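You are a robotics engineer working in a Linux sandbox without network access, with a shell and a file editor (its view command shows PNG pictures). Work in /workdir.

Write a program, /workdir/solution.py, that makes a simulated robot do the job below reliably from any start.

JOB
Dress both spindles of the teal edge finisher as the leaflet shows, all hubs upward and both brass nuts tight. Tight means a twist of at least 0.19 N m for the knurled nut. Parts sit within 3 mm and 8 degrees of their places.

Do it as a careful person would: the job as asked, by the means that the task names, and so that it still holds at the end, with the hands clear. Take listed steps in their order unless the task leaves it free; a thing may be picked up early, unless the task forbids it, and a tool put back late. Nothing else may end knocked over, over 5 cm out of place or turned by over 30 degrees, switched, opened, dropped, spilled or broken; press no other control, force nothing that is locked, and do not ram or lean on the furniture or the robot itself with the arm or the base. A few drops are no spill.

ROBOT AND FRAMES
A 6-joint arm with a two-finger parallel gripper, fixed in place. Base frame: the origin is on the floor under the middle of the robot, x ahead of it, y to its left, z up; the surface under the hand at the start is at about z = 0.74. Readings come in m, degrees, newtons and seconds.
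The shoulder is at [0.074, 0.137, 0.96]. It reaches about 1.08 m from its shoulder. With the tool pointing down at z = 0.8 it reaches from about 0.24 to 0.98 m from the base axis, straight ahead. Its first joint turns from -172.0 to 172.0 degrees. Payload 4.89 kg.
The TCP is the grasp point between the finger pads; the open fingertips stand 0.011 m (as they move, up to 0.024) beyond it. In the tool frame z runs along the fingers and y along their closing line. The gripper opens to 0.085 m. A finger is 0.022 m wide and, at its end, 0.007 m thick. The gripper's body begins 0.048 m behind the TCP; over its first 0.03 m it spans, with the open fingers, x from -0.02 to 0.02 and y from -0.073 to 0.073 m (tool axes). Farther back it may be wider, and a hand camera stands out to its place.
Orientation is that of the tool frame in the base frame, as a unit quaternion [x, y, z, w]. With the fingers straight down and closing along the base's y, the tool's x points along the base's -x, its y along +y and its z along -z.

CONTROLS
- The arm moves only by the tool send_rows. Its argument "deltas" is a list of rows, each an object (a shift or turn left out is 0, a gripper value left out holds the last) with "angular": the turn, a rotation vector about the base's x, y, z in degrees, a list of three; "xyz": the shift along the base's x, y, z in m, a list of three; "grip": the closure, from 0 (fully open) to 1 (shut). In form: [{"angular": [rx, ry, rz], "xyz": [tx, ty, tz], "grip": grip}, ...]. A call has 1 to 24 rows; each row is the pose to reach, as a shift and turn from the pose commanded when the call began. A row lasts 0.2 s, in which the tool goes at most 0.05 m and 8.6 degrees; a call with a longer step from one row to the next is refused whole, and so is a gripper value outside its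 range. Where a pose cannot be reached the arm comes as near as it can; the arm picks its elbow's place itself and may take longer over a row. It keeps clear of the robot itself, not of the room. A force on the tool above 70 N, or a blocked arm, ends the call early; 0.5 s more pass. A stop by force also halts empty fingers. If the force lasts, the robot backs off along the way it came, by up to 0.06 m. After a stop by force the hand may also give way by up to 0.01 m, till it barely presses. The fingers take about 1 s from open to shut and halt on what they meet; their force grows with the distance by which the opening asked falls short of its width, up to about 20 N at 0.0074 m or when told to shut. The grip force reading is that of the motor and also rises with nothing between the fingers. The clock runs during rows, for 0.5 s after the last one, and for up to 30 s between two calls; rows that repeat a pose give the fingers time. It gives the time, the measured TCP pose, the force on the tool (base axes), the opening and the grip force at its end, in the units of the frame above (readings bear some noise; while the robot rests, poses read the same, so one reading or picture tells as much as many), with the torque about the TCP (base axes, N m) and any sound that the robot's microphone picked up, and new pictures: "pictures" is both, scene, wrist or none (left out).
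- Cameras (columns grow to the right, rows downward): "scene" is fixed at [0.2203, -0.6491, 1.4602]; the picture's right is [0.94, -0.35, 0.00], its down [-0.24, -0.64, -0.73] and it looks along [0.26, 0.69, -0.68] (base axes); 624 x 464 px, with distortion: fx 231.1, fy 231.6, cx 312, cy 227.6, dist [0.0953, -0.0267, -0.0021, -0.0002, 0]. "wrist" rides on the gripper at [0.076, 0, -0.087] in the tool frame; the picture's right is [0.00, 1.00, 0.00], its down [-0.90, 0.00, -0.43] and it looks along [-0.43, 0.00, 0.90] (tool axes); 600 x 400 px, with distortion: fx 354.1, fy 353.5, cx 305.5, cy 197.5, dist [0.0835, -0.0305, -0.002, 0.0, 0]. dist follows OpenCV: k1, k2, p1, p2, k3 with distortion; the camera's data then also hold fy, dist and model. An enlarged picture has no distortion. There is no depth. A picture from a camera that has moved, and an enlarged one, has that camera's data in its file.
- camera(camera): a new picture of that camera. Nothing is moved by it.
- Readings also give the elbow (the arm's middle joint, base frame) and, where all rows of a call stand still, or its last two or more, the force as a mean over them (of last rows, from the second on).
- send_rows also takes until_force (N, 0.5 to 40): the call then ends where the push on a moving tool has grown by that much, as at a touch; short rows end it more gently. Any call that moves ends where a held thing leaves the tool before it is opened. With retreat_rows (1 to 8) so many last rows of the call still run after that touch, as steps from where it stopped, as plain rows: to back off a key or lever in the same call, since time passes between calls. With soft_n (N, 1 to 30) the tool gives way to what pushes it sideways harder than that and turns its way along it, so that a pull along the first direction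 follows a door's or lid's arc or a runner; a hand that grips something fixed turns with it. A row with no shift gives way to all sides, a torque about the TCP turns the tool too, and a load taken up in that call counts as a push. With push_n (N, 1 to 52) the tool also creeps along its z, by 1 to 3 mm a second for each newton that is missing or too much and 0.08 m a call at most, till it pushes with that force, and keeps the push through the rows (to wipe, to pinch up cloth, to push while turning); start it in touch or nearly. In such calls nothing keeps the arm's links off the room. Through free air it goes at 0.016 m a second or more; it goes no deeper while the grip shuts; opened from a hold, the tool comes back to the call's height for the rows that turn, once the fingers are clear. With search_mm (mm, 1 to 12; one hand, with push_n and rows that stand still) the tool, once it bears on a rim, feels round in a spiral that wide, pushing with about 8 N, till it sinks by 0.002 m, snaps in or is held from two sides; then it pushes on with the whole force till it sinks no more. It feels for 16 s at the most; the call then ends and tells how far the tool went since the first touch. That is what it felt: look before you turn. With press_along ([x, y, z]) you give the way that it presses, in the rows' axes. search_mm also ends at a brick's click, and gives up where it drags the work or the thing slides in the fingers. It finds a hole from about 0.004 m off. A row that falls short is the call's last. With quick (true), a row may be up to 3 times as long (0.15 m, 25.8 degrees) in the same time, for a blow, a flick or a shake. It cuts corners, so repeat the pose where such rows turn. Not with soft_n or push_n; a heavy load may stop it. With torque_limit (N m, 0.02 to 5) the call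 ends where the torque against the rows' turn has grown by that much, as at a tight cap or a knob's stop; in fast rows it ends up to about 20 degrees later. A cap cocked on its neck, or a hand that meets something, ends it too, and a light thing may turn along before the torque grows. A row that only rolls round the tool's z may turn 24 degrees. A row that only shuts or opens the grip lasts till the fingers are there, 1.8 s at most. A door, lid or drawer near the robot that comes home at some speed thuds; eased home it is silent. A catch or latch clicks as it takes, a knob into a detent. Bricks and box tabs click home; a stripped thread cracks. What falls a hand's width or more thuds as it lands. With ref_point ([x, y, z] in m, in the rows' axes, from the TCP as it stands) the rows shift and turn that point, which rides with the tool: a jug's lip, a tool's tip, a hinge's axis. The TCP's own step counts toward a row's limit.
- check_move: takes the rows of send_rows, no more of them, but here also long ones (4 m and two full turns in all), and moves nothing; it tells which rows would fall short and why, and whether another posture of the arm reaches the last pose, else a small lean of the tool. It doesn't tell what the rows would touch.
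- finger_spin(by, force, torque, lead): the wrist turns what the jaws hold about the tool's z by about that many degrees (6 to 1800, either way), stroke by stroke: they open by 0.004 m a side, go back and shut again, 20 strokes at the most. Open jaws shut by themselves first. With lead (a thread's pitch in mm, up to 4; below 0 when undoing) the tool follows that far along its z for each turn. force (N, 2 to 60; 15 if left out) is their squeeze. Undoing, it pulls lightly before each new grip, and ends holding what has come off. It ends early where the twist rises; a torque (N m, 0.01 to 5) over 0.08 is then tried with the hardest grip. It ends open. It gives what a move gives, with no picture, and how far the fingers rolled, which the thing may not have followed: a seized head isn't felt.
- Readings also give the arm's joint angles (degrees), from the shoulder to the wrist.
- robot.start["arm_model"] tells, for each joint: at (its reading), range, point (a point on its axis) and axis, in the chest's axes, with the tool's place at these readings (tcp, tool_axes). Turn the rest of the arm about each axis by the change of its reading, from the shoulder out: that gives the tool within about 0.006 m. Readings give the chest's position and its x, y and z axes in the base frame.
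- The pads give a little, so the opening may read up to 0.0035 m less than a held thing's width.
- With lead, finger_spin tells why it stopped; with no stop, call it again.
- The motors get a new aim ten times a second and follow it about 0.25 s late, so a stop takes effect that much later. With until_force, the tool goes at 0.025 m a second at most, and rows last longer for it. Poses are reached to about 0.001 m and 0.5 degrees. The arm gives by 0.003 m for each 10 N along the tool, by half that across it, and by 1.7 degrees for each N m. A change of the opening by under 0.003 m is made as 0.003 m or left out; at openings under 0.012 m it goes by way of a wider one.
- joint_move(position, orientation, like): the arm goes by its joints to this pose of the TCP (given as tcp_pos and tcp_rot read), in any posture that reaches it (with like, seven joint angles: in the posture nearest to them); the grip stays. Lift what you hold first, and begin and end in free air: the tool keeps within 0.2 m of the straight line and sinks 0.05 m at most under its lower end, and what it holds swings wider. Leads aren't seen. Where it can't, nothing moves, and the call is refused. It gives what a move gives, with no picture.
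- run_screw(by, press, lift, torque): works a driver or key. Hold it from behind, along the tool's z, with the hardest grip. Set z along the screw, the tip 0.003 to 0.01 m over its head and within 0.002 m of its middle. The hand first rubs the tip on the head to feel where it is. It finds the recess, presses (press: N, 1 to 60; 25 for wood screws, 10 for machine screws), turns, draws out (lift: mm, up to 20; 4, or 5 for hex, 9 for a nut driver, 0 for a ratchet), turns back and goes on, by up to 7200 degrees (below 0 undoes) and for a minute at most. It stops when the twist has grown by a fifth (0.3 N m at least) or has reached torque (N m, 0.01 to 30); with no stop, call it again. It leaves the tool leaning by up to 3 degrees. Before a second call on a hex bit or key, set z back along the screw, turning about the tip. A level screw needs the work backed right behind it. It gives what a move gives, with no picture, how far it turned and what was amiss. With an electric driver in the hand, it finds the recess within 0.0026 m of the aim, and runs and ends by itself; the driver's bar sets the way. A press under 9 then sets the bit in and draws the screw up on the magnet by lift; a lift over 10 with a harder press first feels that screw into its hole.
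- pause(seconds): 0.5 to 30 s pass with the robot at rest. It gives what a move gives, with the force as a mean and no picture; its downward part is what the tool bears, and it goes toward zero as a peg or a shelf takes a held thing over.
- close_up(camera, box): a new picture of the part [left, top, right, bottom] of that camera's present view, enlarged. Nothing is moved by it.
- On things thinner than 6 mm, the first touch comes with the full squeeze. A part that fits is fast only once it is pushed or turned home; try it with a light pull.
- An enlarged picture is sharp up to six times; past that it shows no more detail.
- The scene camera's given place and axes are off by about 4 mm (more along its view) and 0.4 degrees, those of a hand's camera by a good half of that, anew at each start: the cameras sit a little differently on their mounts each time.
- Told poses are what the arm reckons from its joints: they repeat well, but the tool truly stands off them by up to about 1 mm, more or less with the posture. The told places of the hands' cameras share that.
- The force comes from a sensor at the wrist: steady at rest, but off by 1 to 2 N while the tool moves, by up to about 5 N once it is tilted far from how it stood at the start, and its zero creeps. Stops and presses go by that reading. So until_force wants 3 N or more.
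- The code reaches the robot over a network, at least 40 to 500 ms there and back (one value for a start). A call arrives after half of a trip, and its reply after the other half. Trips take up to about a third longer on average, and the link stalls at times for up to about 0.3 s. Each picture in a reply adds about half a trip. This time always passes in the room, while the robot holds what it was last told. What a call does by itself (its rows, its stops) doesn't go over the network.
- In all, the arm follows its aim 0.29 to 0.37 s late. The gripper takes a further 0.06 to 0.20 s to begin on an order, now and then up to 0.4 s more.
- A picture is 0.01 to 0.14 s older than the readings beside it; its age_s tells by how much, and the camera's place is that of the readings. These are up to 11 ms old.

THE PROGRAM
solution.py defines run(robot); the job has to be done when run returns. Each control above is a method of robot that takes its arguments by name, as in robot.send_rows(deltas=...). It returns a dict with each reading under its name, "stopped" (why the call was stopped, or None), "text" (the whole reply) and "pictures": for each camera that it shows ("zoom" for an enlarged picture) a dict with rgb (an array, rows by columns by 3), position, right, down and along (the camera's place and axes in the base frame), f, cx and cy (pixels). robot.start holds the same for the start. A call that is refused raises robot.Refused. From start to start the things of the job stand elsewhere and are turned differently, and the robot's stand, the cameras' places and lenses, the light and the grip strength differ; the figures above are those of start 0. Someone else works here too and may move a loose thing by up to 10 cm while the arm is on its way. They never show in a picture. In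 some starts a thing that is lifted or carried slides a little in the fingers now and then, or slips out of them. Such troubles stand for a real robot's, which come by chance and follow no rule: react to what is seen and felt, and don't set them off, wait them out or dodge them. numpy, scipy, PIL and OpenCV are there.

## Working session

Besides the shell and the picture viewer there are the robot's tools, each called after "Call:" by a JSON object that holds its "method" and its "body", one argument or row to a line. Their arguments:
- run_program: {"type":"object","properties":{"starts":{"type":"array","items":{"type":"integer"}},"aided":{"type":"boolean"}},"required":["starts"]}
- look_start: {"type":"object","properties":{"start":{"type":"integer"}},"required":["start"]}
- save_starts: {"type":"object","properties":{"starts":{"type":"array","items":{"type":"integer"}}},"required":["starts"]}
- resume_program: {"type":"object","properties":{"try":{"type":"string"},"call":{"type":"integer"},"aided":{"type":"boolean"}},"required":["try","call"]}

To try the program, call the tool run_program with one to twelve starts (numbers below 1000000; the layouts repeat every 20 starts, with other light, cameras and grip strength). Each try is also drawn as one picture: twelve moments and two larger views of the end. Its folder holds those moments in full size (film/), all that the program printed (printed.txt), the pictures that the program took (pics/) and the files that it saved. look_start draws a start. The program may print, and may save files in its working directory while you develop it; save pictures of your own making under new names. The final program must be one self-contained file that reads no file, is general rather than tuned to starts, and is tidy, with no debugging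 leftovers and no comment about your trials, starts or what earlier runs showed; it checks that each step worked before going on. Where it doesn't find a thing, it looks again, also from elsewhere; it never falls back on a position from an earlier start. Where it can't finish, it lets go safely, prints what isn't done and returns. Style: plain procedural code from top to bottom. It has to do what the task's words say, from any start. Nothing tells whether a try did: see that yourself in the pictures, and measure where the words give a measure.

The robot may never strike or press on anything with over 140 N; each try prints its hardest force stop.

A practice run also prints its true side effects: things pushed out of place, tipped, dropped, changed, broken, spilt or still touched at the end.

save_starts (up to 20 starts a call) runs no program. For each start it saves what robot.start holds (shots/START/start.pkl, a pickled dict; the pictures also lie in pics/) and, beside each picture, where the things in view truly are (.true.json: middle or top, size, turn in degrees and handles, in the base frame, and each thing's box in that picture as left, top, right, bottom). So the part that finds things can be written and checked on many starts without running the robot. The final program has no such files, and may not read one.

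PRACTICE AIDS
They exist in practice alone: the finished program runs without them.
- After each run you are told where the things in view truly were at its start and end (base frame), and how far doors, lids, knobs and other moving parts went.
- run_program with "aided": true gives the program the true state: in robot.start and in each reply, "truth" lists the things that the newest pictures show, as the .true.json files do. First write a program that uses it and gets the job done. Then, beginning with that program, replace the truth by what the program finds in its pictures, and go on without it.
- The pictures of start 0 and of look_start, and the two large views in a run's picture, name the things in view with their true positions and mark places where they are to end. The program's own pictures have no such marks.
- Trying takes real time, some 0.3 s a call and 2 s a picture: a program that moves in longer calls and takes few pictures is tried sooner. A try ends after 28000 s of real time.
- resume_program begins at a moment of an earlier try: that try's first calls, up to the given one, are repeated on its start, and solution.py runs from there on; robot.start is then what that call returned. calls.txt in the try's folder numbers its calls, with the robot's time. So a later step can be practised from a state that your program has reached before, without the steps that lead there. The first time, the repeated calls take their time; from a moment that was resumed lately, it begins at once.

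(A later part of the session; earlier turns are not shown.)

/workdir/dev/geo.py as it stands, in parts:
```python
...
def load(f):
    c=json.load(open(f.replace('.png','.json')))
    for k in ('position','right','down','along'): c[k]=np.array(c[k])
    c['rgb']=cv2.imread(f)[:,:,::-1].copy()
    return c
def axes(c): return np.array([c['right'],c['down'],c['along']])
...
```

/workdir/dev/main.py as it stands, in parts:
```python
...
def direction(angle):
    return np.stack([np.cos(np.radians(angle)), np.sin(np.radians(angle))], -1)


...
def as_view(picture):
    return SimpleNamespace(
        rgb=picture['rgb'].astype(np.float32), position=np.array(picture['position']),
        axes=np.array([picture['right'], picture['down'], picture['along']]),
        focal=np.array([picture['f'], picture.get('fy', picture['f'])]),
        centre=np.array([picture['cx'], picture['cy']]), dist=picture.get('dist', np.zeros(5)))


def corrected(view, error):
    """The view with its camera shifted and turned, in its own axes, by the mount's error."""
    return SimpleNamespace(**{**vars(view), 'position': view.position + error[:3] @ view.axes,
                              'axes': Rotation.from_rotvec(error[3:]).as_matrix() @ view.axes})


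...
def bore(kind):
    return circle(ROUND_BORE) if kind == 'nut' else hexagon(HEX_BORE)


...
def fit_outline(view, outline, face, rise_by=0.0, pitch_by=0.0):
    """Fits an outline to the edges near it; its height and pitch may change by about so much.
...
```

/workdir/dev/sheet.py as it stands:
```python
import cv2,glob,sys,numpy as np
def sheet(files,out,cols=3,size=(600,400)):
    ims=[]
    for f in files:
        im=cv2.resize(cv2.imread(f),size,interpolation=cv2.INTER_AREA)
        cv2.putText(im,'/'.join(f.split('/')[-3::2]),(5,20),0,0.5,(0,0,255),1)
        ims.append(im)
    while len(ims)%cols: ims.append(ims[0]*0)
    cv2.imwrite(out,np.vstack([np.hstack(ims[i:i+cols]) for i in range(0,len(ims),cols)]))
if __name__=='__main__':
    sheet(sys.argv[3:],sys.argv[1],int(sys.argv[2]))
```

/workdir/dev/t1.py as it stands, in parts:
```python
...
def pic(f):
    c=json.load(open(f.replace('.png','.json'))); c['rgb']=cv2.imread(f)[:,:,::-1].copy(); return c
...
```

```bash
cd /workdir; cat > dev/t2.py <<'E'
import sys,glob,json,time,pickle,re; sys.path.insert(0,'dev')
from main import *
from t1 import pic
np.set_printoptions(precision=2,suppress=True,linewidth=170)
for d in sys.argv[1:]:
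    job=pickle.load(open(d+'/job.pkl','rb')); err=job['camera_error']; print(d,job['table'],err*1000)
    kind=None; lines=open(d+'/printed.txt').read().split('\n'); last=None
    for i,l in enumerate(lines):
        if l.startswith('====='): kind=' '.join(l.split()[1:-5])
        m=re.match(r'\s+\[(\d+)\] fit_outline \(\) -> \((\[.*\]), ([\d.]+)',l)
        if m and kind and kind!='nut':
            n=int(m[1]); f=np.array(eval(m[2])); v=corrected(as_view(pic(f'{d}/pics/{n:03d}_zoom.png')),err)
            if f[2]>0.8: continue
            g,s=fit_outline(v,bore(kind),f,0.01,0)
            what='hover' if v.position[2]>0.95 else 'near '
            if what=='hover': last=f
            print(f'  {n:3d} {kind:14s}',what,'free-fixed',(g-f)[:3]*1000,round(s,2),m[3],'' if what=='hover' else ('near-hover along/across',(f-last)[:2]@direction(np.degrees(np.arctan2(v.axes[2,1],v.axes[2,0]))+np.array([0,90])).T*1000))
E
python3 dev/t2.py runs/013_start20{0,1,7,8}; python3 dev/sheet.py dev/a.png 3 runs/013_start200/pics/{337,343}_zoom.png runs/013_start207/pics/{117,139,144,062}_zoom.png
```

```text
runs/013_start200 0.7397285714285714 [ 0.92 -0.03 -1.39  0.08 -0.8   1.57]Traceback (most recent call last):
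  File "/workdir/dev/t2.py", line 12, in <module>
    n=int(m[1]); f=np.array(eval(m[2])); v=corrected(as_view(pic(f'{d}/pics/{n:03d}_zoom.png')),err)
                                                             ~~~^^^^^^^^^^^^^^^^^^^^^^^^^^^^^^
  File "/workdir/dev/t1.py", line 4, in pic
    c=json.load(open(f.replace('.png','.json'))); c['rgb']=cv2.imread(f)[:,:,::-1].copy(); return c
                ~~~~^^^^^^^^^^^^^^^^^^^^^^^^^^^
FileNotFoundError: [Errno 2] No such file or directory: 'runs/013_start200/pics/044_zoom.json'
[ WARN:0@0.024] global loadsave.cpp:275 findDecoder imread_('runs/013_start207/pics/117_zoom.png'): can't open/read file: check file path/integrity
Traceback (most recent call last):
  File "/workdir/dev/sheet.py", line 11, in <module>
    sheet(sys.argv[3:],sys.argv[1],int(sys.argv[2]))
    ~~~~~^^^^^^^^^^^^^^^^^^^^^^^^^^^^^^^^^^^^^^^^^^^
  File "/workdir/dev/sheet.py", line 5, in sheet
    im=cv2.resize(cv2.imread(f),size,interpolation=cv2.INTER_AREA)
cv2.error: OpenCV(4.12.0) /io/opencv/modules/imgproc/src/resize.cpp:4208: error: (-215:Assertion failed) !ssize.empty() in function 'resize'
```

View /workdir/dev/a.png

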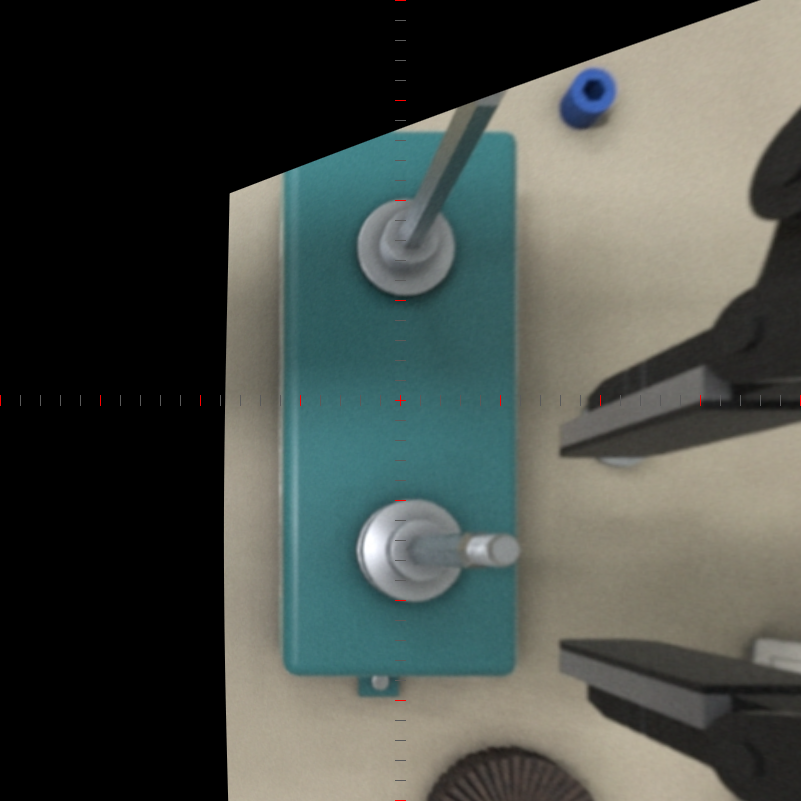

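```bash
cd /workdir; ls runs/013_start207 runs/013_start207/film; ls runs/013_start207/pics | grep png | tr '\n' ' '; echo;  ls runs/013_start200/pics | grep png | tr '\n' ' '; df -h /workdir | tail -1
```

```text
runs/013_start207:
calls.txt
film
film.png
job.pkl
pics
printed.txt
solution.py

runs/013_start207/film:
00_0s.png
01_20s.png
02_48s.png
03_71s.png
04_94s.png
05_112s.png
06_149s.png
07_181s.png
08_215s.png
09_254s.png
10_308s.png
11_349s.png
000_scene.png 000_wrist.png 004_wrist.png 007_wrist.png 009_wrist.png 012_wrist.png 014_wrist.png 017_wrist.png 019_wrist.png 022_wrist.png 024_wrist.png 033_zoom.png 035_zoom.png 038_zoom.png 040_zoom.png 043_zoom.png 045_zoom.png 048_zoom.png 050_zoom.png 054_wrist.png 055_zoom.png 062_zoom.png 069_zoom.png 079_zoom.png 083_wrist.png 084_zoom.png 090_zoom.png 096_zoom.png 137_wrist.png 138_zoom.png 144_zoom.png 150_zoom.png 159_zoom.png 162_wrist.png 163_zoom.png 169_zoom.png 174_zoom.png 
000_scene.png 000_wrist.png 004_wrist.png 007_wrist.png 009_wrist.png 012_wrist.png 014_wrist.png 017_wrist.png 019_wrist.png 022_wrist.png 024_wrist.png 033_zoom.png 035_zoom.png 038_zoom.png 040_zoom.png 043_zoom.png 045_zoom.png 048_zoom.png 050_zoom.png 054_wrist.png 055_zoom.png 062_zoom.png 069_zoom.png 079_zoom.png 083_wrist.png 084_zoom.png 090_zoom.png 096_zoom.png 106_zoom.png 109_wrist.png 110_zoom.png 116_zoom.png 122_zoom.png 131_zoom.png 135_wrist.png 136_zoom.png 142_zoom.png 147_zoom.png 156_zoom.png 159_wrist.png 160_zoom.png 166_zoom.png 172_zoom.png 181_zoom.png 184_wrist.png 185_zoom.png 191_zoom.png 196_zoom.png 205_zoom.png 208_wrist.png 209_zoom.png 215_zoom.png 220_zoom.png 228_zoom.png 231_wrist.png 232_zoom.png 238_zoom.png 243_wrist.png 244_zoom.png 250_zoom.png 255_wrist.png 256_zoom.png 261_zoom.png 267_wrist.png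 268_zoom.png 273_zoom.png 279_wrist.png 280_zoom.png 285_zoom.png 290_zoom.png 305_zoom.png 308_wrist.png 309_zoom.png 314_zoom.png 319_wrist.png 320_zoom.png 326_zoom.png 331_wrist.png 332_zoom.png 337_zoom.png 342_wrist.png 343_zoom.png 349_zoom.png 354_wrist.png 355_zoom.png 360_zoom.png 365_wrist.png 366_zoom.png 372_zoom.png 377_wrist.png 378_zoom.png 383_zoom.png 388_wrist.png 389_zoom.png 395_zoom.png /dev/vda        252G  1.7G   80G   3% /
```

```bash
cd /workdir; head -45 runs/013_start207/calls.txt | tr '\n' ';'; echo; wc -l runs/013_start207/calls.txt; cat runs/013_start207/pics/055_zoom.json
```

```text
1 1.0 s send_rows;2 2.6 s send_rows;3 4.3 s send_rows;4 4.5 s camera;5 7.6 s send_rows;6 7.9 s camera;7 10.9 s send_rows;8 11.2 s camera;9 13.7 s send_rows;10 13.9 s camera;11 17.0 s send_rows;12 17.2 s camera;13 20.3 s send_rows;14 20.5 s camera;15 23.0 s send_rows;16 23.3 s camera;17 26.4 s send_rows;18 26.7 s camera;19 29.8 s send_rows;20 30.0 s camera;21 39.9 s send_rows;22 42.6 s send_rows;23 48.4 s send_rows;24 51.3 s send_rows;25 54.6 s send_rows;26 54.9 s close_up;27 59.1 s send_rows;28 59.4 s close_up;29 63.7 s send_rows;30 64.0 s close_up;31 68.3 s send_rows;32 68.5 s close_up;33 70.6 s send_rows;34 70.8 s close_up;35 75.1 s send_rows;36 75.3 s close_up;37 79.6 s send_rows;38 79.8 s close_up;39 84.2 s send_rows;40 84.4 s close_up;41 87.3 s send_rows;42 88.4 s send_rows;43 88.7 s camera;44 89.8 s close_up;45 91.5 s send_rows;
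172 runs/013_start207/calls.txt
{"position": [0.5753, 0.0237, 1.0512], "right": [-0.0447, 0.999, 0.0003], "down": [0.9017, 0.0403, 0.4305], "along": [0.43, 0.0195, -0.9027], "f": 2081.7, "cx": 302.8, "cy": 598.2, "age_s": 0.082}
```

```bash
cd /workdir; cat > dev/pics.py <<'E'
import glob,sys
def files(d):
    calls=[l.split() for l in open(d+'/calls.txt')]
    out={}
    for name,suffix in (('close_up','zoom'),('camera','wrist')):
        fs=sorted((f for f in glob.glob(f'{d}/pics/*_{suffix}.png') if not f.endswith('000_wrist.png')),key=lambda f:int(f.split('/')[-1].split('_')[0]))
        ns=[int(c[0]) for c in calls if c[-1]==name]
        out.update(zip(ns[len(ns)-len(fs):],fs))
    return out
if __name__=='__main__':
    F=files(glob.glob('runs/'+sys.argv[1]+'*')[0] if not sys.argv[1].startswith('runs') else sys.argv[1]); print(*[F[int(n)] for n in sys.argv[2:]])
E
sed -i "s#pic(f'{d}/pics/{n:03d}_zoom.png')#pic(files(d)[n])#; s#from t1 import pic#from t1 import pic\nfrom pics import files#" dev/t2.py
python3 dev/t2.py runs/013_start20{0,1,7,8}; python3 dev/sheet.py dev/a.png 3 $(python3 dev/pics.py 013_start200 337 343) $(python3 dev/pics.py 013_start207 117 139 144 62) runs/013_start207/film/1[01]*.png
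```

```text
runs/013_start200 0.7397285714285714 [ 0.92 -0.03 -1.39  0.08 -0.8   1.57]
   44 flange         hover free-fixed [ 0.1   0.02 -0.38] 1.0 1.0000 
   49 flange         near  free-fixed [ 0.55  0.33 -0.85] 1.0 1.0000 ('near-hover along/across', array([-0.62,  0.12]))
   66 flange         hover free-fixed [ 0.14  0.   -0.38] 1.0 1.0000 
   71 flange         near  free-fixed [ 0.6  -0.   -0.87] 1.0 1.0000 ('near-hover along/across', array([-0.39,  0.13]))
   88 bristle wheel  hover free-fixed [ 0.21  0.1  -0.61] 1.0 1.0000 
   93 bristle wheel  near  free-fixed [ 0.54  0.28 -0.82] 1.0 1.0000 ('near-hover along/across', array([-0.15,  0.17]))
  110 burnisher      hover free-fixed [ 0.11  0.07 -0.28] 0.98 0.9815 
  115 burnisher      near  free-fixed [ 0.71  0.4  -1.02] 1.0 0.8519 ('near-hover along/across', array([-0.63,  0.31]))
  132 cotton wheel   hover free-fixed [ 0.21 -0.   -0.81] 1.0 1.0000 
  137 cotton wheel   near  free-fixed [ 0.66 -0.12 -0.8 ] 1.0 1.0000 ('near-hover along/across', array([-0.71, -0.02]))
  154 felt wheel     hover free-fixed [ 0.09 -0.04 -0.51] 1.0 1.0000 
  159 felt wheel     near  free-fixed [ 0.47 -0.23 -0.66] 1.0 1.0000 ('near-hover along/across', array([-0.57,  0.29]))
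  176 spacer         hover free-fixed [ 0.08 -0.05 -0.42] 1.0 1.0000 
  181 spacer         near  free-fixed [ 0.62 -0.1  -0.85] 1.0 1.0000 ('near-hover along/across', array([-0.33,  0.14]))
runs/013_start201 0.7395285714285714 [ 1.04 -3.54  3.29  0.8  -2.06 -1.01]
   44 flange         hover free-fixed [ 0.08 -0.02 -0.32] 1.0 1.0000 
   49 flange         near  free-fixed [-0.   -0.05 -0.02] 1.0 1.0000 ('near-hover along/across', array([-0.15, -0.17]))
   66 flange         hover free-fixed [ 0.15 -0.1  -0.65] 1.0 1.0000 
   71 flange         near  free-fixed [ 0.09 -0.11 -0.1 ] 1.0 1.0000 ('near-hover along/across', array([ 0.22, -0.03]))
   88 bristle wheel  hover free-fixed [ 0.01  0.05 -0.03] 1.0 1.0000 
   93 bristle wheel  near  free-fixed [ 0.31  0.02 -0.34] 1.0 1.0000 ('near-hover along/across', array([-0.58, -0.52]))
  110 burnisher      hover free-fixed [ 0.07  0.04 -0.09] 1.0 1.0000 
  115 burnisher      near  free-fixed [-0.14 -0.06  0.2 ] 1.0 1.0000 ('near-hover along/across', array([-0.51, -0.28]))
  132 cotton wheel   hover free-fixed [ 0.11 -0.1  -0.29] 1.0 1.0000 
  147 cotton wheel   hover free-fixed [ 0.1  -0.07 -0.46] 1.0 1.0000 
  152 cotton wheel   near  free-fixed [-0.01 -0.03  0.03] 1.0 1.0000 ('near-hover along/across', array([-0.03, -0.14]))
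  169 felt wheel     hover free-fixed [ 0.08 -0.07 -0.42] 1.0 1.0000 
  174 felt wheel     near  free-fixed [ 0.24 -0.15 -0.3 ] 1.0 1.0000 ('near-hover along/across', array([-0.55, -0.23]))
  191 spacer         hover free-fixed [ 0.02 -0.01 -0.01] 1.0 1.0000 
  196 spacer         near  free-fixed [-0.01 -0.04  0.02] 1.0 1.0000 ('near-hover along/across', array([-0.02, -0.22]))
runs/013_start207 0.7394000000000001 [-0.56 -0.08  1.04 -0.28  3.21 -2.72]
   44 flange         hover free-fixed [ 0.43  0.06 -1.66] 1.0 1.0000 
   49 flange         near  free-fixed [ 0.95  0.04 -1.28] 1.0 0.7593 ('near-hover along/across', array([-0.77,  0.73]))
   66 flange         hover free-fixed [ 0.37  0.15 -1.5 ] 1.0 1.0000 
   71 flange         near  free-fixed [ 0.63  0.31 -1.06] 1.0 0.9630 ('near-hover along/across', array([-0.67,  0.45]))
  112 flange         hover free-fixed [ 0.42 -0.23 -1.69] 1.0 1.0000 
  117 flange         near  free-fixed [ 0.86 -0.39 -1.32] 1.0 0.6667 ('near-hover along/across', array([-0.45,  0.22]))
  134 bristle wheel  hover free-fixed [ 0.39  0.14 -1.47] 1.0 1.0000 
  139 bristle wheel  near  free-fixed [ 0.76  0.3  -1.12] 1.0 0.7963 ('near-hover along/across', array([-0.85,  0.3 ]))
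runs/013_start208 0.7398 [ 0.27 -1.59  3.25 -1.87 -1.32 -0.45]
   44 flange         hover free-fixed [ 0.16 -0.   -0.58] 1.0 1.0000 
   49 flange         near  free-fixed [-13.28  -2.5   18.96] 0.61 0.2593 ('near-hover along/across', array([-5.02, -3.32]))
   58 flange         hover free-fixed [ 0.31 -0.15 -0.44] 1.0 1.0000 
   73 flange         hover free-fixed [ 0.08  0.09 -0.48] 1.0 1.0000 
   78 flange         near  free-fixed [ 0.38  0.13 -0.5 ] 1.0 1.0000 ('near-hover along/across', array([-0.43,  0.25]))
   95 flange         hover free-fixed [ 0.05 -0.02 -0.37] 1.0 1.0000 
  100 flange         near  free-fixed [ 0.42  0.08 -0.62] 1.0 1.0000 ('near-hover along/across', array([-0.47, -0.18]))
  122 bristle wheel  hover free-fixed [ 0.07  0.05 -0.35] 1.0 1.0000 
  127 bristle wheel  near  free-fixed [ 0.24 -0.03 -0.35] 1.0 1.0000 ('near-hover along/across', array([-0.4 , -0.09]))
  144 burnisher      hover free-fixed [-0.01  0.01 -0.06] 1.0 1.0000 
  149 burnisher      near  free-fixed [ 0.35  0.13 -0.48] 1.0 1.0000 ('near-hover along/across', array([-0.19,  0.31]))
  166 cotton wheel   hover free-fixed [ 0.33 -0.14 -0.51] 1.0 1.0000 
  181 cotton wheel   hover free-fixed [ 0.2  -0.04 -0.65] 1.0 1.0000 
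  186 cotton wheel   near  free-fixed [ 0.41 -0.06 -0.53] 1.0 1.0000 ('near-hover along/across', array([-0.27, -0.23]))
  203 felt wheel     hover free-fixed [ 0.05 -0.01 -0.34] 1.0 1.0000 
  208 felt wheel     near  free-fixed [ 0.4  -0.33 -0.64] 1.0 1.0000 ('near-hover along/across', array([-0.48,  0.12]))
  225 spacer         hover free-fixed [ 0.08 -0.01 -0.22] 1.0 1.0000 
  230 spacer         near  free-fixed [ 0.36 -0.15 -0.45] 1.0 1.0000 ('near-hover along/across', array([-0.4, -0.1]))
```

View /workdir/dev/a.png

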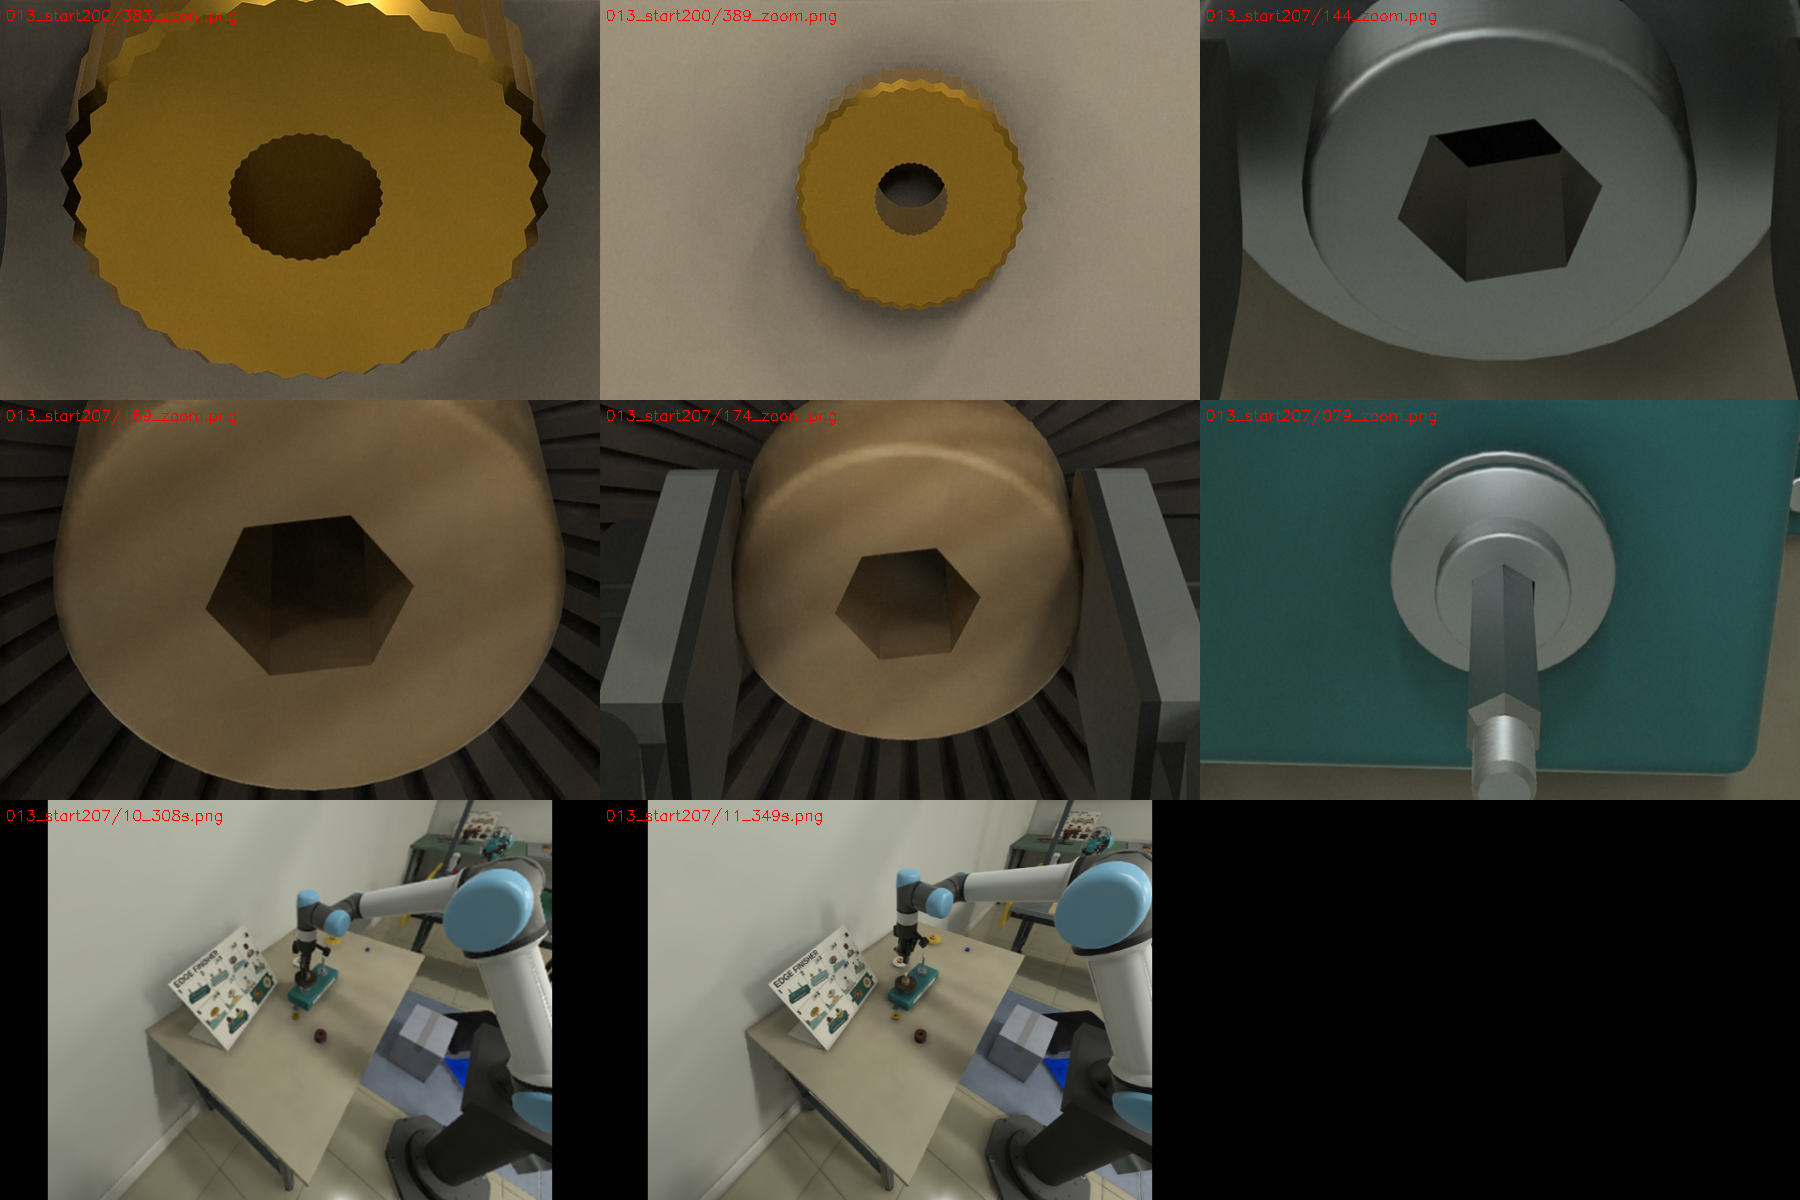

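```bash
cd /workdir && ls && ls dev runs && wc -l dev/main.py && sed -n 1,420p dev/main.py
```

```text
dev
pics
runs
shots
solution.py
start0
dev:
003_zoom.png
004_zoom.png
005_zoom.png
006_zoom.png
007_zoom.png
011_zoom.png
012_zoom.png
a.png
b.png
build.sh
cal.py
det.py
exp1.py
exp2.py
exp3.py
exp4.py
exph.py
geo.py
hooks.py
leaf.png
lib0.py
m_scene0.png
m_scene1.png
m_wrist0.png
m_wrist1.png
main.py
mont.py
o101.png
o107.png
pics.py
sheet.py
sp.png
stats.py
t1.py
t2.py

runs:
002_start1
003_start0
004_start0
005_start0
006_start0
007_start0
008_start0
009_start0
010_start0
011_start100
011_start101
011_start102
011_start103
011_start104
011_start105
011_start106
011_start107
011_start108
011_start109
012_start110
012_start111
012_start112
012_start113
012_start114
012_start115
012_start116
012_start117
012_start118
012_start119
013_start200
013_start201
013_start207
013_start208
784 dev/main.py
"""Dresses both spindles of the edge finisher as its leaflet shows.

Lengths are in m and angles in degrees, in the base frame. The hand's pose is
[x, y, z, yaw, tilt]: at yaw 0 the fingers close along y and the camera is on the
robot's side; a positive tilt points the fingers away from the camera's side.
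"""
from collections import namedtuple
from itertools import combinations
from types import SimpleNamespace

import cv2
import numpy as np
from scipy.ndimage import gaussian_filter1d, maximum_filter1d
from scipy.optimize import least_squares
from scipy.spatial.transform import Rotation

# radius, disc: of the widest piece; hub: radius where it is gripped;
# grip: height of the fingertips over the part's underside.
Part = namedtuple('Part', 'radius disc hub height grip colour')
PARTS = {
    'flange': Part(0.024, 0.004, 0.014, 0.014, 0.0055, 'steel'),
    'bristle wheel': Part(0.050, 0.018, 0.018, 0.030, 0.0195, 'dark'),
    'burnisher': Part(0.024, 0.028, 0.024, 0.028, 0.0120, 'red'),
    'cotton wheel': Part(0.050, 0.016, 0.018, 0.028, 0.0175, 'yellow'),
    'felt wheel': Part(0.045, 0.014, 0.018, 0.026, 0.0155, 'white'),
    'spacer': Part(0.013, 0.012, 0.013, 0.012, 0.0015, 'blue'),
    'nut': Part(0.017, 0.016, 0.017, 0.016, 0.0030, 'yellow'),
}
STEPS = [('flange', 'left'), ('flange', 'right'), ('bristle wheel', 'left'), ('burnisher', 'left'),
         ('cotton wheel', 'right'), ('felt wheel', 'right'), ('spacer', 'right'),
         ('nut', 'left'), ('nut', 'right')]
HEX_BORE, ROUND_BORE = 0.00635, 0.0053      # from the middle to the wall
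NUT_TWIST, NUT_PITCH = 0.28, 1.5            # N m, mm

# The finisher; heights are over the table.
HOUSING_HALF = np.array([0.060, 0.138])
HOUSING_TOP, COLLAR_LEVEL, FIRST_SEAT = 0.050, 0.0525, 0.062
COLLAR_RADIUS, SPINDLE_GAP = 0.0238, 0.150
TIP = {'left': 0.149, 'right': 0.157}

# The robot.
FULL_OPENING, PALM = 0.0852, 0.048
SHOULDER = np.array([0.06, 0.0, 0.96])
ARM_LENGTH, ARM_OFFSET, WRIST_LINK, HAND_LENGTH = 0.805, 0.127, 0.100, 0.242
CARRY, SURVEY = 0.225, 0.380                # heights of the TCP over the table

# The map of the table, and colours against the table's own:
# log brightness, log red/green, log blue/green, spread of brightness, spread of hue.
CELL = 0.002
CORNER = np.array([0.2, -0.8])
GRID = CORNER + CELL * np.stack(np.mgrid[0:520, 0:750], -1)
COLOURS = {
    'table': (0.0, 0.0, 0.0, 0.25, 0.025),
    'steel': (-0.1, -0.07, 0.12, 0.3, 0.04),
    'white': (0.3, -0.03, 0.07, 0.08, 0.03),
    'dark': (-1.1, 0.06, 0.05, 0.3, 0.07),
    'yellow': (-0.3, 0.15, -0.8, 0.4, 0.2),
    'red': (-0.85, 0.36, 0.0, 0.3, 0.12),
    'blue': (-0.5, -0.4, 0.62, 0.4, 0.17),
    'teal': (-0.35, -0.64, 0.15, 0.4, 0.14),
    'wood': (0.0, 0.2, -0.17, 0.3, 0.07),
}


class Setback(Exception):
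    """A step did not work."""


# ---------------------------------------------------------------- moving

def orientation(yaw, tilt):
    return Rotation.from_euler('ZY', [yaw, 180 - tilt], degrees=True)


def direction(angle):
    return np.stack([np.cos(np.radians(angle)), np.sin(np.radians(angle))], -1)


def wrap(angle, period):
    return (angle + period / 2) % period - period / 2


def bearing(xy):
    return np.degrees(np.arctan2(xy[1] - SHOULDER[1], xy[0] - SHOULDER[0]))


def finger_reach(opening):
    """How far the fingertips stand beyond the TCP."""
    return np.interp(opening, [0, 0.013, 0.0255, 0.0384, 0.0516, 0.0684, 0.0852],
                     [0.0243, 0.0247, 0.0243, 0.0233, 0.0211, 0.0173, 0.0113])


def wrist_joint(pose):
    """Where the forearm ends at this pose, and how far that is from the shoulder."""
    axis = orientation(*pose[3:]).apply([0, 0, 1])
    centre = pose[:3] - HAND_LENGTH * axis - SHOULDER
    swing = np.arcsin(ARM_OFFSET / max(np.hypot(*centre[:2]), ARM_OFFSET))
    sideways = np.r_[direction(np.degrees(np.arctan2(centre[1], centre[0]) - swing) + 90), 0]
    link = np.cross(sideways, axis)
    joint = centre + WRIST_LINK * link / np.linalg.norm(link)
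    return SHOULDER + joint, np.linalg.norm(joint - ARM_OFFSET * sideways)


def in_reach(pose):
    return wrist_joint(np.asarray(pose))[1] < ARM_LENGTH


def take_over_pose(job):
    """Takes the measured pose for the commanded one."""
    job.rotation = Rotation.from_quat(job.reading['tcp_rot'])
    axes, joints = job.rotation.as_matrix(), job.reading['joint angles']
    rough = joints[0] - joints[-1]
    yaw = rough + wrap(np.degrees(np.arctan2(-axes[0, 1], axes[1, 1])) - rough, 360)
    tilt = np.degrees(np.arctan2(axes[:2, 2] @ direction(yaw), -axes[2, 2]))
    job.pose = np.r_[job.reading['tcp_pos'], yaw, tilt]


def move(job, goal, step=0.04, touch=None):
    """Goes straight to a pose. Returns False if a touch of so many newtons ended the move."""
    start, goal = job.pose, np.array(goal, float)
    way = goal - start
    count = int(np.ceil(max(np.linalg.norm(way[:3]) / step, np.linalg.norm(way[3:]) / 7, 1)))
    poses = [*np.linspace(start, goal, count + 1)[1:], goal]
    guard = {'until_force': touch} if touch else {}
    for first in range(0, len(poses), 24):
        batch = poses[first:first + 24]
        rows = [{'xyz': (pose[:3] - job.pose[:3]).tolist(),
                 'angular': (orientation(*pose[3:]) * job.rotation.inv()).as_rotvec(degrees=True).tolist()}
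                for pose in batch]
        job.reading = job.robot.send_rows(deltas=rows, **guard)
        job.pose = batch[-1]
        reached, stopped = np.array(job.reading['tcp_pos']), job.reading['stopped']
        touched = bool(touch and stopped and 'as much as was asked' in stopped)
        if touched:
            job.pose = start + way * ((reached - start[:3]) @ way[:3]) / (way[:3] @ way[:3])
        elif stopped or np.linalg.norm(reached - job.pose[:3]) > 0.005:
            take_over_pose(job)
            raise Setback(stopped or 'the arm fell short of a pose')
        job.rotation = orientation(*job.pose[3:])
        if touched:
            return False
    return True


def move_to_height(job, z, **how):
    return move(job, np.r_[job.pose[:2], z, job.pose[3:]], **how)


def rise(job):
    if job.pose[2] < job.table + CARRY - 0.001:
        move_to_height(job, job.table + CARRY, step=0.025)


def set_opening(job, opening):
    closure = float(np.clip(1 - opening / FULL_OPENING, 0, 1))
    job.reading = job.robot.send_rows(deltas=[{'grip': closure}])


def holds(job, kind):
    return -0.004 < job.reading['gripper_width'] - 2 * PARTS[kind].hub < 0.002 and job.reading['grasp_force'] > 5


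# ---------------------------------------------------------------- the hand's camera

def as_view(picture):
    return SimpleNamespace(
        rgb=picture['rgb'].astype(np.float32), position=np.array(picture['position']),
        axes=np.array([picture['right'], picture['down'], picture['along']]),
        focal=np.array([picture['f'], picture.get('fy', picture['f'])]),
        centre=np.array([picture['cx'], picture['cy']]), dist=picture.get('dist', np.zeros(5)))


def corrected(view, error):
    """The view with its camera shifted and turned, in its own axes, by the mount's error."""
    return SimpleNamespace(**{**vars(view), 'position': view.position + error[:3] @ view.axes,
                              'axes': Rotation.from_rotvec(error[3:]).as_matrix() @ view.axes})


def project(view, points):
    local = (points - view.position) @ view.axes.T
    x, y = local[..., 0] / local[..., 2], local[..., 1] / local[..., 2]
    k1, k2, p1, p2, k3 = view.dist
    r2 = x * x + y * y
    radial = 1 + r2 * (k1 + r2 * (k2 + r2 * k3))
    return view.centre + view.focal * np.stack([x * radial + 2 * p1 * x * y + p2 * (r2 + 2 * x * x),
                                                y * radial + 2 * p2 * x * y + p1 * (r2 + 2 * y * y)], -1)


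def sample(view, points):
    """The picture's colours at a grid of points in the room."""
    pixels = project(view, points).astype(np.float32)
    return cv2.remap(view.rgb, pixels[..., 0], pixels[..., 1], cv2.INTER_LINEAR, borderMode=cv2.BORDER_REPLICATE)


def along_sight(view, point, z):
    """The point at height z that the camera sees in the same place."""
    return view.position + (point - view.position) * (z - view.position[2]) / (point[2] - view.position[2])


def wide_view(job):
    return corrected(as_view(job.robot.camera(camera='wrist')['pictures']['wrist']), job.camera_error)


def close_view(job, point, radius):
    """An enlarged picture of what lies within that radius of a point."""
    tool = Rotation.from_quat(job.reading['tcp_rot'])
    camera = corrected(SimpleNamespace(**{
        **vars(job.camera), 'position': job.reading['tcp_pos'] + tool.apply(job.camera.position),
        'axes': tool.apply(job.camera.axes)}), job.camera_error)
    size = np.array(camera.rgb.shape[1::-1])
    half = size / size[1] * np.clip(camera.focal[0] * radius / np.linalg.norm(point - camera.position), 34, 190)
    middle = np.clip(project(camera, point), half, size - half)
    box = [int(edge) for edge in np.r_[middle - half, middle + half]]
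    return corrected(as_view(job.robot.close_up(camera='wrist', box=box)['pictures']['zoom']), job.camera_error)


# ---------------------------------------------------------------- outlines in enlarged pictures

def circle(radius):
    normals = direction(np.arange(0, 360, 6))
    return SimpleNamespace(points=radius * normals, normals=normals, spins=[0])


def hexagon(apothem):
    """A hexagon with a corner on its x axis."""
    angles = np.repeat(np.arange(30, 360, 60), 9)
    along = np.tile(np.linspace(-0.45, 0.45, 9), 6)[:, None]
    return SimpleNamespace(points=apothem * (direction(angles) + along * direction(angles + 90)),
                           normals=direction(angles), spins=np.arange(-30, 30, 4))


def bore(kind):
    return circle(ROUND_BORE) if kind == 'nut' else hexagon(HEX_BORE)


def in_room(face, flat, origin=1):
    """Puts flat points on a face [x, y, z, yaw, pitch, spin]; with origin 0, flat directions."""
    axes = Rotation.from_euler('ZYZ', face[3:], degrees=True).as_matrix()
    return origin * face[:3] + flat @ axes[:, :2].T


def search_outline(view, outline, face, reach):
    """Slides and spins an outline within a face's plane. Returns the best face and its match, up to 1."""
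    pixel = 0.00015
    slack = int(reach / pixel)
    half = slack + int(np.linalg.norm(outline.points, axis=1).max() / pixel) + 2
    image = sample(view, in_room(face, pixel * np.stack(np.mgrid[-half:half + 1, -half:half + 1], -1)))
    dx, dy = np.gradient(cv2.GaussianBlur(np.sqrt(image + 4), (0, 0), 1.3), axis=(0, 1))
    energy = (dx * dx + dy * dy).sum(2)
    edges = ((dx + 1j * dy) ** 2).sum(2) / (energy + 6 * np.median(energy) + 1e-5)
    best, best_match = face, -1
    for spin in outline.spins:
        turn = complex(*direction(spin))
        match = np.zeros((2 * slack + 1, 2 * slack + 1))
        for point, normal in zip(outline.points @ [1, 1j] * turn / pixel, outline.normals @ [1, 1j] * turn):
            i, j = half - slack + round(point.real), half - slack + round(point.imag)
            match += (edges[i:i + 2 * slack + 1, j:j + 2 * slack + 1] / normal ** 2).real / len(outline.points)
        if match.max() > best_match:
            shift = pixel * (np.array(np.unravel_index(match.argmax(), match.shape)) - slack)
            best, best_match = np.r_[in_room(face, shift), face[3:5], face[5] + spin], match.max()
    return best, best_match


def fit_outline(view, outline, face, rise_by=0.0, pitch_by=0.0):
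    """Fits an outline to the edges near it; its height and pitch may change by about so much.

    Returns the face and the share of the outline that lies on an edge.
    """
    freedom = np.array([0.01, 0.01, rise_by, 0, pitch_by, 20 * (len(outline.spins) > 1)])
    tangents = outline.normals @ [[0, 1], [-1, 0]]
    guess, change = face, np.zeros(6)
    for span in (0.0009, 0.0006, 0.0004):
        points, normals, along = in_room(face, outline.points), *(
            in_room(face, flat, 0) for flat in (outline.normals, tangents))
        steps = np.arange(-span - 0.0003, span + 0.0003, 0.00002)
        lines = points[:, None] + normals[:, None] * steps[:, None]
        profile = sum(sample(view, lines + shift * along[:, None]) for shift in np.linspace(-3e-4, 3e-4, 5))
        slope = np.linalg.norm(gaussian_filter1d(profile, 4, axis=1, order=1), axis=2)
        crests = slope * (slope == maximum_filter1d(slope, 7, axis=1)) * (abs(steps) <= span)
        outermost = ((crests >= 0.4 * crests.max(1)[:, None]) * np.arange(len(steps))).argmax(1)
        found = project(view, lines[np.arange(len(lines)), outermost])
        across = (project(view, points + 1e-4 * along) - project(view, points)) @ [[0, 1], [-1, 0]]
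        across /= np.linalg.norm(across, axis=1)[:, None]

        def misfit(trial):
            model = project(view, in_room(guess + freedom * trial, outline.points))
            return np.r_[((model - found) * across).sum(1), trial]

        solution = least_squares(misfit, change, loss='cauchy', f_scale=1.0)
        change = solution.x
        face = guess + freedom * change
    return face, np.mean(abs(solution.fun[:-6]) < 1.3)


def measure_bore(job, kind, top, reach):
    """The top face of a part that lies flat near this point, or None."""
    view = close_view(job, top, reach + 0.009)
    face, match = search_outline(view, bore(kind), np.r_[top, 0, 0, 0], reach)
    face, share = fit_outline(view, bore(kind), face)
    return face if match > 0.45 and share > 0.6 else None


# ---------------------------------------------------------------- the map of the table

def disc_kernel(inner, outer):
    count = int(outer / CELL) + 1
    distance = CELL * np.hypot(*np.mgrid[-count:count + 1, -count:count + 1])
    return ((distance >= inner) & (distance <= outer)).astype(np.uint8)


def share_around(mask, seen, inner, outer):
    """For each cell, the share of a ring around it that the mask covers."""
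    kernel = disc_kernel(inner, outer) / disc_kernel(inner, outer).sum()
    covered, visible = (cv2.filter2D(layer.astype(np.float32), -1, kernel) for layer in (mask, seen))
    return covered / np.maximum(visible, 0.75)


def distance_from(xy):
    return np.hypot(GRID[..., 0] - xy[0], GRID[..., 1] - xy[1])


def cells(points):
    index = np.round((points[..., :2] - CORNER) / CELL).astype(int)
    return tuple(np.moveaxis(np.clip(index, 0, np.array(GRID.shape[:2]) - 1), -1, 0))


def on_housing(job, xy, margin=0.0):
    middle = (job.spindles['left'] + job.spindles['right']) / 2
    local = (xy - middle) @ direction(job.facing + np.array([0, 90])).T
    return (abs(local) < HOUSING_HALF + margin).all(-1)


def colour_chart(job):
    """Takes a picture with the fingers open and sorts the map's cells by their colour."""
    view, level = wide_view(job), job.table + 0.015
    points = np.dstack([GRID, np.full(GRID.shape[:2], level)])
    local, pixels = (points - view.position) @ view.axes.T, project(view, points)
    seen = local[..., 2] > 0.7 * np.linalg.norm(local, axis=2)
    seen &= ((pixels > 1) & (pixels < np.array(view.rgb.shape[1::-1]) - 2)).all(2)
    seen &= (local[..., 1] < 0.14 * local[..., 2]) | (abs(local[..., 0]) < 0.3 * local[..., 2])
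    view.rgb = cv2.GaussianBlur(view.rgb, (0, 0), 0.8)
    red, green, blue = np.moveaxis(np.log(cv2.GaussianBlur(sample(view, points), (0, 0), 0.7) + 6), 2, 0)
    tone = np.dstack([(red + green + blue) / 3, red - green, blue - green])
    tone -= np.median(tone[seen & (tone[..., 2] < 0) & (abs(tone[..., 1]) < 0.15)], 0)
    plain = (seen & (np.hypot(tone[..., 1], tone[..., 2]) < 0.05) & (abs(tone[..., 0]) < 0.6)).astype(np.float32)
    shade = cv2.GaussianBlur(np.dstack([tone * plain[..., None], plain]), (0, 0), 20)
    tone -= shade[..., :3] / (shade[..., 3:] + 0.002)
    costs = [((tone[..., 0] - light) / spread) ** 2 + ((tone[..., 1:] - np.float32(hue)) ** 2).sum(2) / tint ** 2
             + 2 * np.log(spread * tint * tint) for light, *hue, spread, tint in COLOURS.values()]
    nearest = np.argmin(costs, 0)
    masks = {name: seen & (nearest == index) for index, name in enumerate(COLOURS)}
    return SimpleNamespace(view=view, level=level, seen=seen, masks=masks)


def round_patches(chart, colour, ground, inner, radius):
    """Round patches of a colour that lie on the ground mask, as (point, score) pairs."""
    own = chart.masks[colour] | chart.masks['white'] & (colour == 'steel')
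    around = share_around(1.0 * ground - own, chart.seen, radius + 0.005, radius + 0.015)
    score = cv2.GaussianBlur(share_around(own, chart.seen, inner, radius - 0.002) * around, (0, 0), 1.5)
    patches = []
    while score.max() > 0.25 and len(patches) < 6:
        xy = GRID[np.unravel_index(score.argmax(), score.shape)]
        patches.append((np.r_[xy, chart.level], float(score.max())))
        score[distance_from(xy) < 2 * radius] = 0
    return patches


def note_leaflet(job, chart):
    """Marks large white areas as the leaflet's board."""
    contours, _ = cv2.findContours(chart.masks['white'].astype(np.uint8), cv2.RETR_EXTERNAL, cv2.CHAIN_APPROX_SIMPLE)
    for contour in contours:
        if cv2.contourArea(contour) * CELL ** 2 > 0.012:
            cv2.fillConvexPoly(job.leaflet, cv2.convexHull(contour), 1)


def note_parts(job, chart):
    """Adds the loose parts that a chart shows to the list, or renews their entries."""
    ground = chart.masks['table'] | chart.masks['teal'] & on_housing(job, GRID, 0.05)
    for kind in {kind for kind, _ in job.to_do}:
        part = PARTS[kind]
        inner = part.hub + 0.008 if 'wheel' in kind else 0.007
        for point, score in round_patches(chart, part.colour, ground, inner, part.radius):
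            floor = job.table + HOUSING_TOP
            if not on_housing(job, along_sight(chart.view, point, floor + 0.7 * part.disc)[:2]):
                floor = job.table
            xy = along_sight(chart.view, point, floor + 0.7 * part.disc)[:2]
            sight = np.array([along_sight(chart.view, point, job.table + z)[:2] for z in np.arange(0.05, 0.17, 0.01)])
            if job.leaflet[cells(xy)] or any(
                    np.linalg.norm(sight - spindle, axis=1).min() < 0.015 for spindle in job.spindles.values()):
                continue
            entry = next((old for old in job.loose
                          if old.kind == kind and np.linalg.norm(old.xy - xy) < part.radius + 0.015), None)
            if entry is None:
                job.loose.append(SimpleNamespace(kind=kind, xy=xy, floor=floor, score=score, misses=0))
            elif score > entry.score - 0.2:
                entry.xy, entry.floor, entry.score = xy, floor, max(score, entry.score)


def forget_gone_parts(job, chart):
    """Drops the entries whose place a chart shows as bare table."""
    job.loose = [entry for entry in job.loose
                 if chart.masks['table'][distance_from(entry.xy) < PARTS[entry.kind].radius].mean() < 0.8]


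def sweep(job, attempt):
    """Charts the table from above; each attempt looks from other places."""
    yaw, shift = [(0, 0), (45, 0.07), (-45, -0.07)][attempt % 3]
    rise(job)
    set_opening(job, FULL_OPENING)
    move(job, np.r_[pulled_into_reach([*job.pose[:2], job.table + SURVEY, job.pose[3], 0])])
    charts = []
    for row, (x, tilt) in enumerate([(0.37, 0), (0.57, 0), (0.73, 10)]):
        for y in [-0.33, -0.04, 0.25][::(-1) ** row]:
            move(job, pulled_into_reach([x, y + shift, job.table + SURVEY, yaw, tilt]))
            charts.append(colour_chart(job))
    return charts


def list_parts(job, charts):
    for chart in charts:
```

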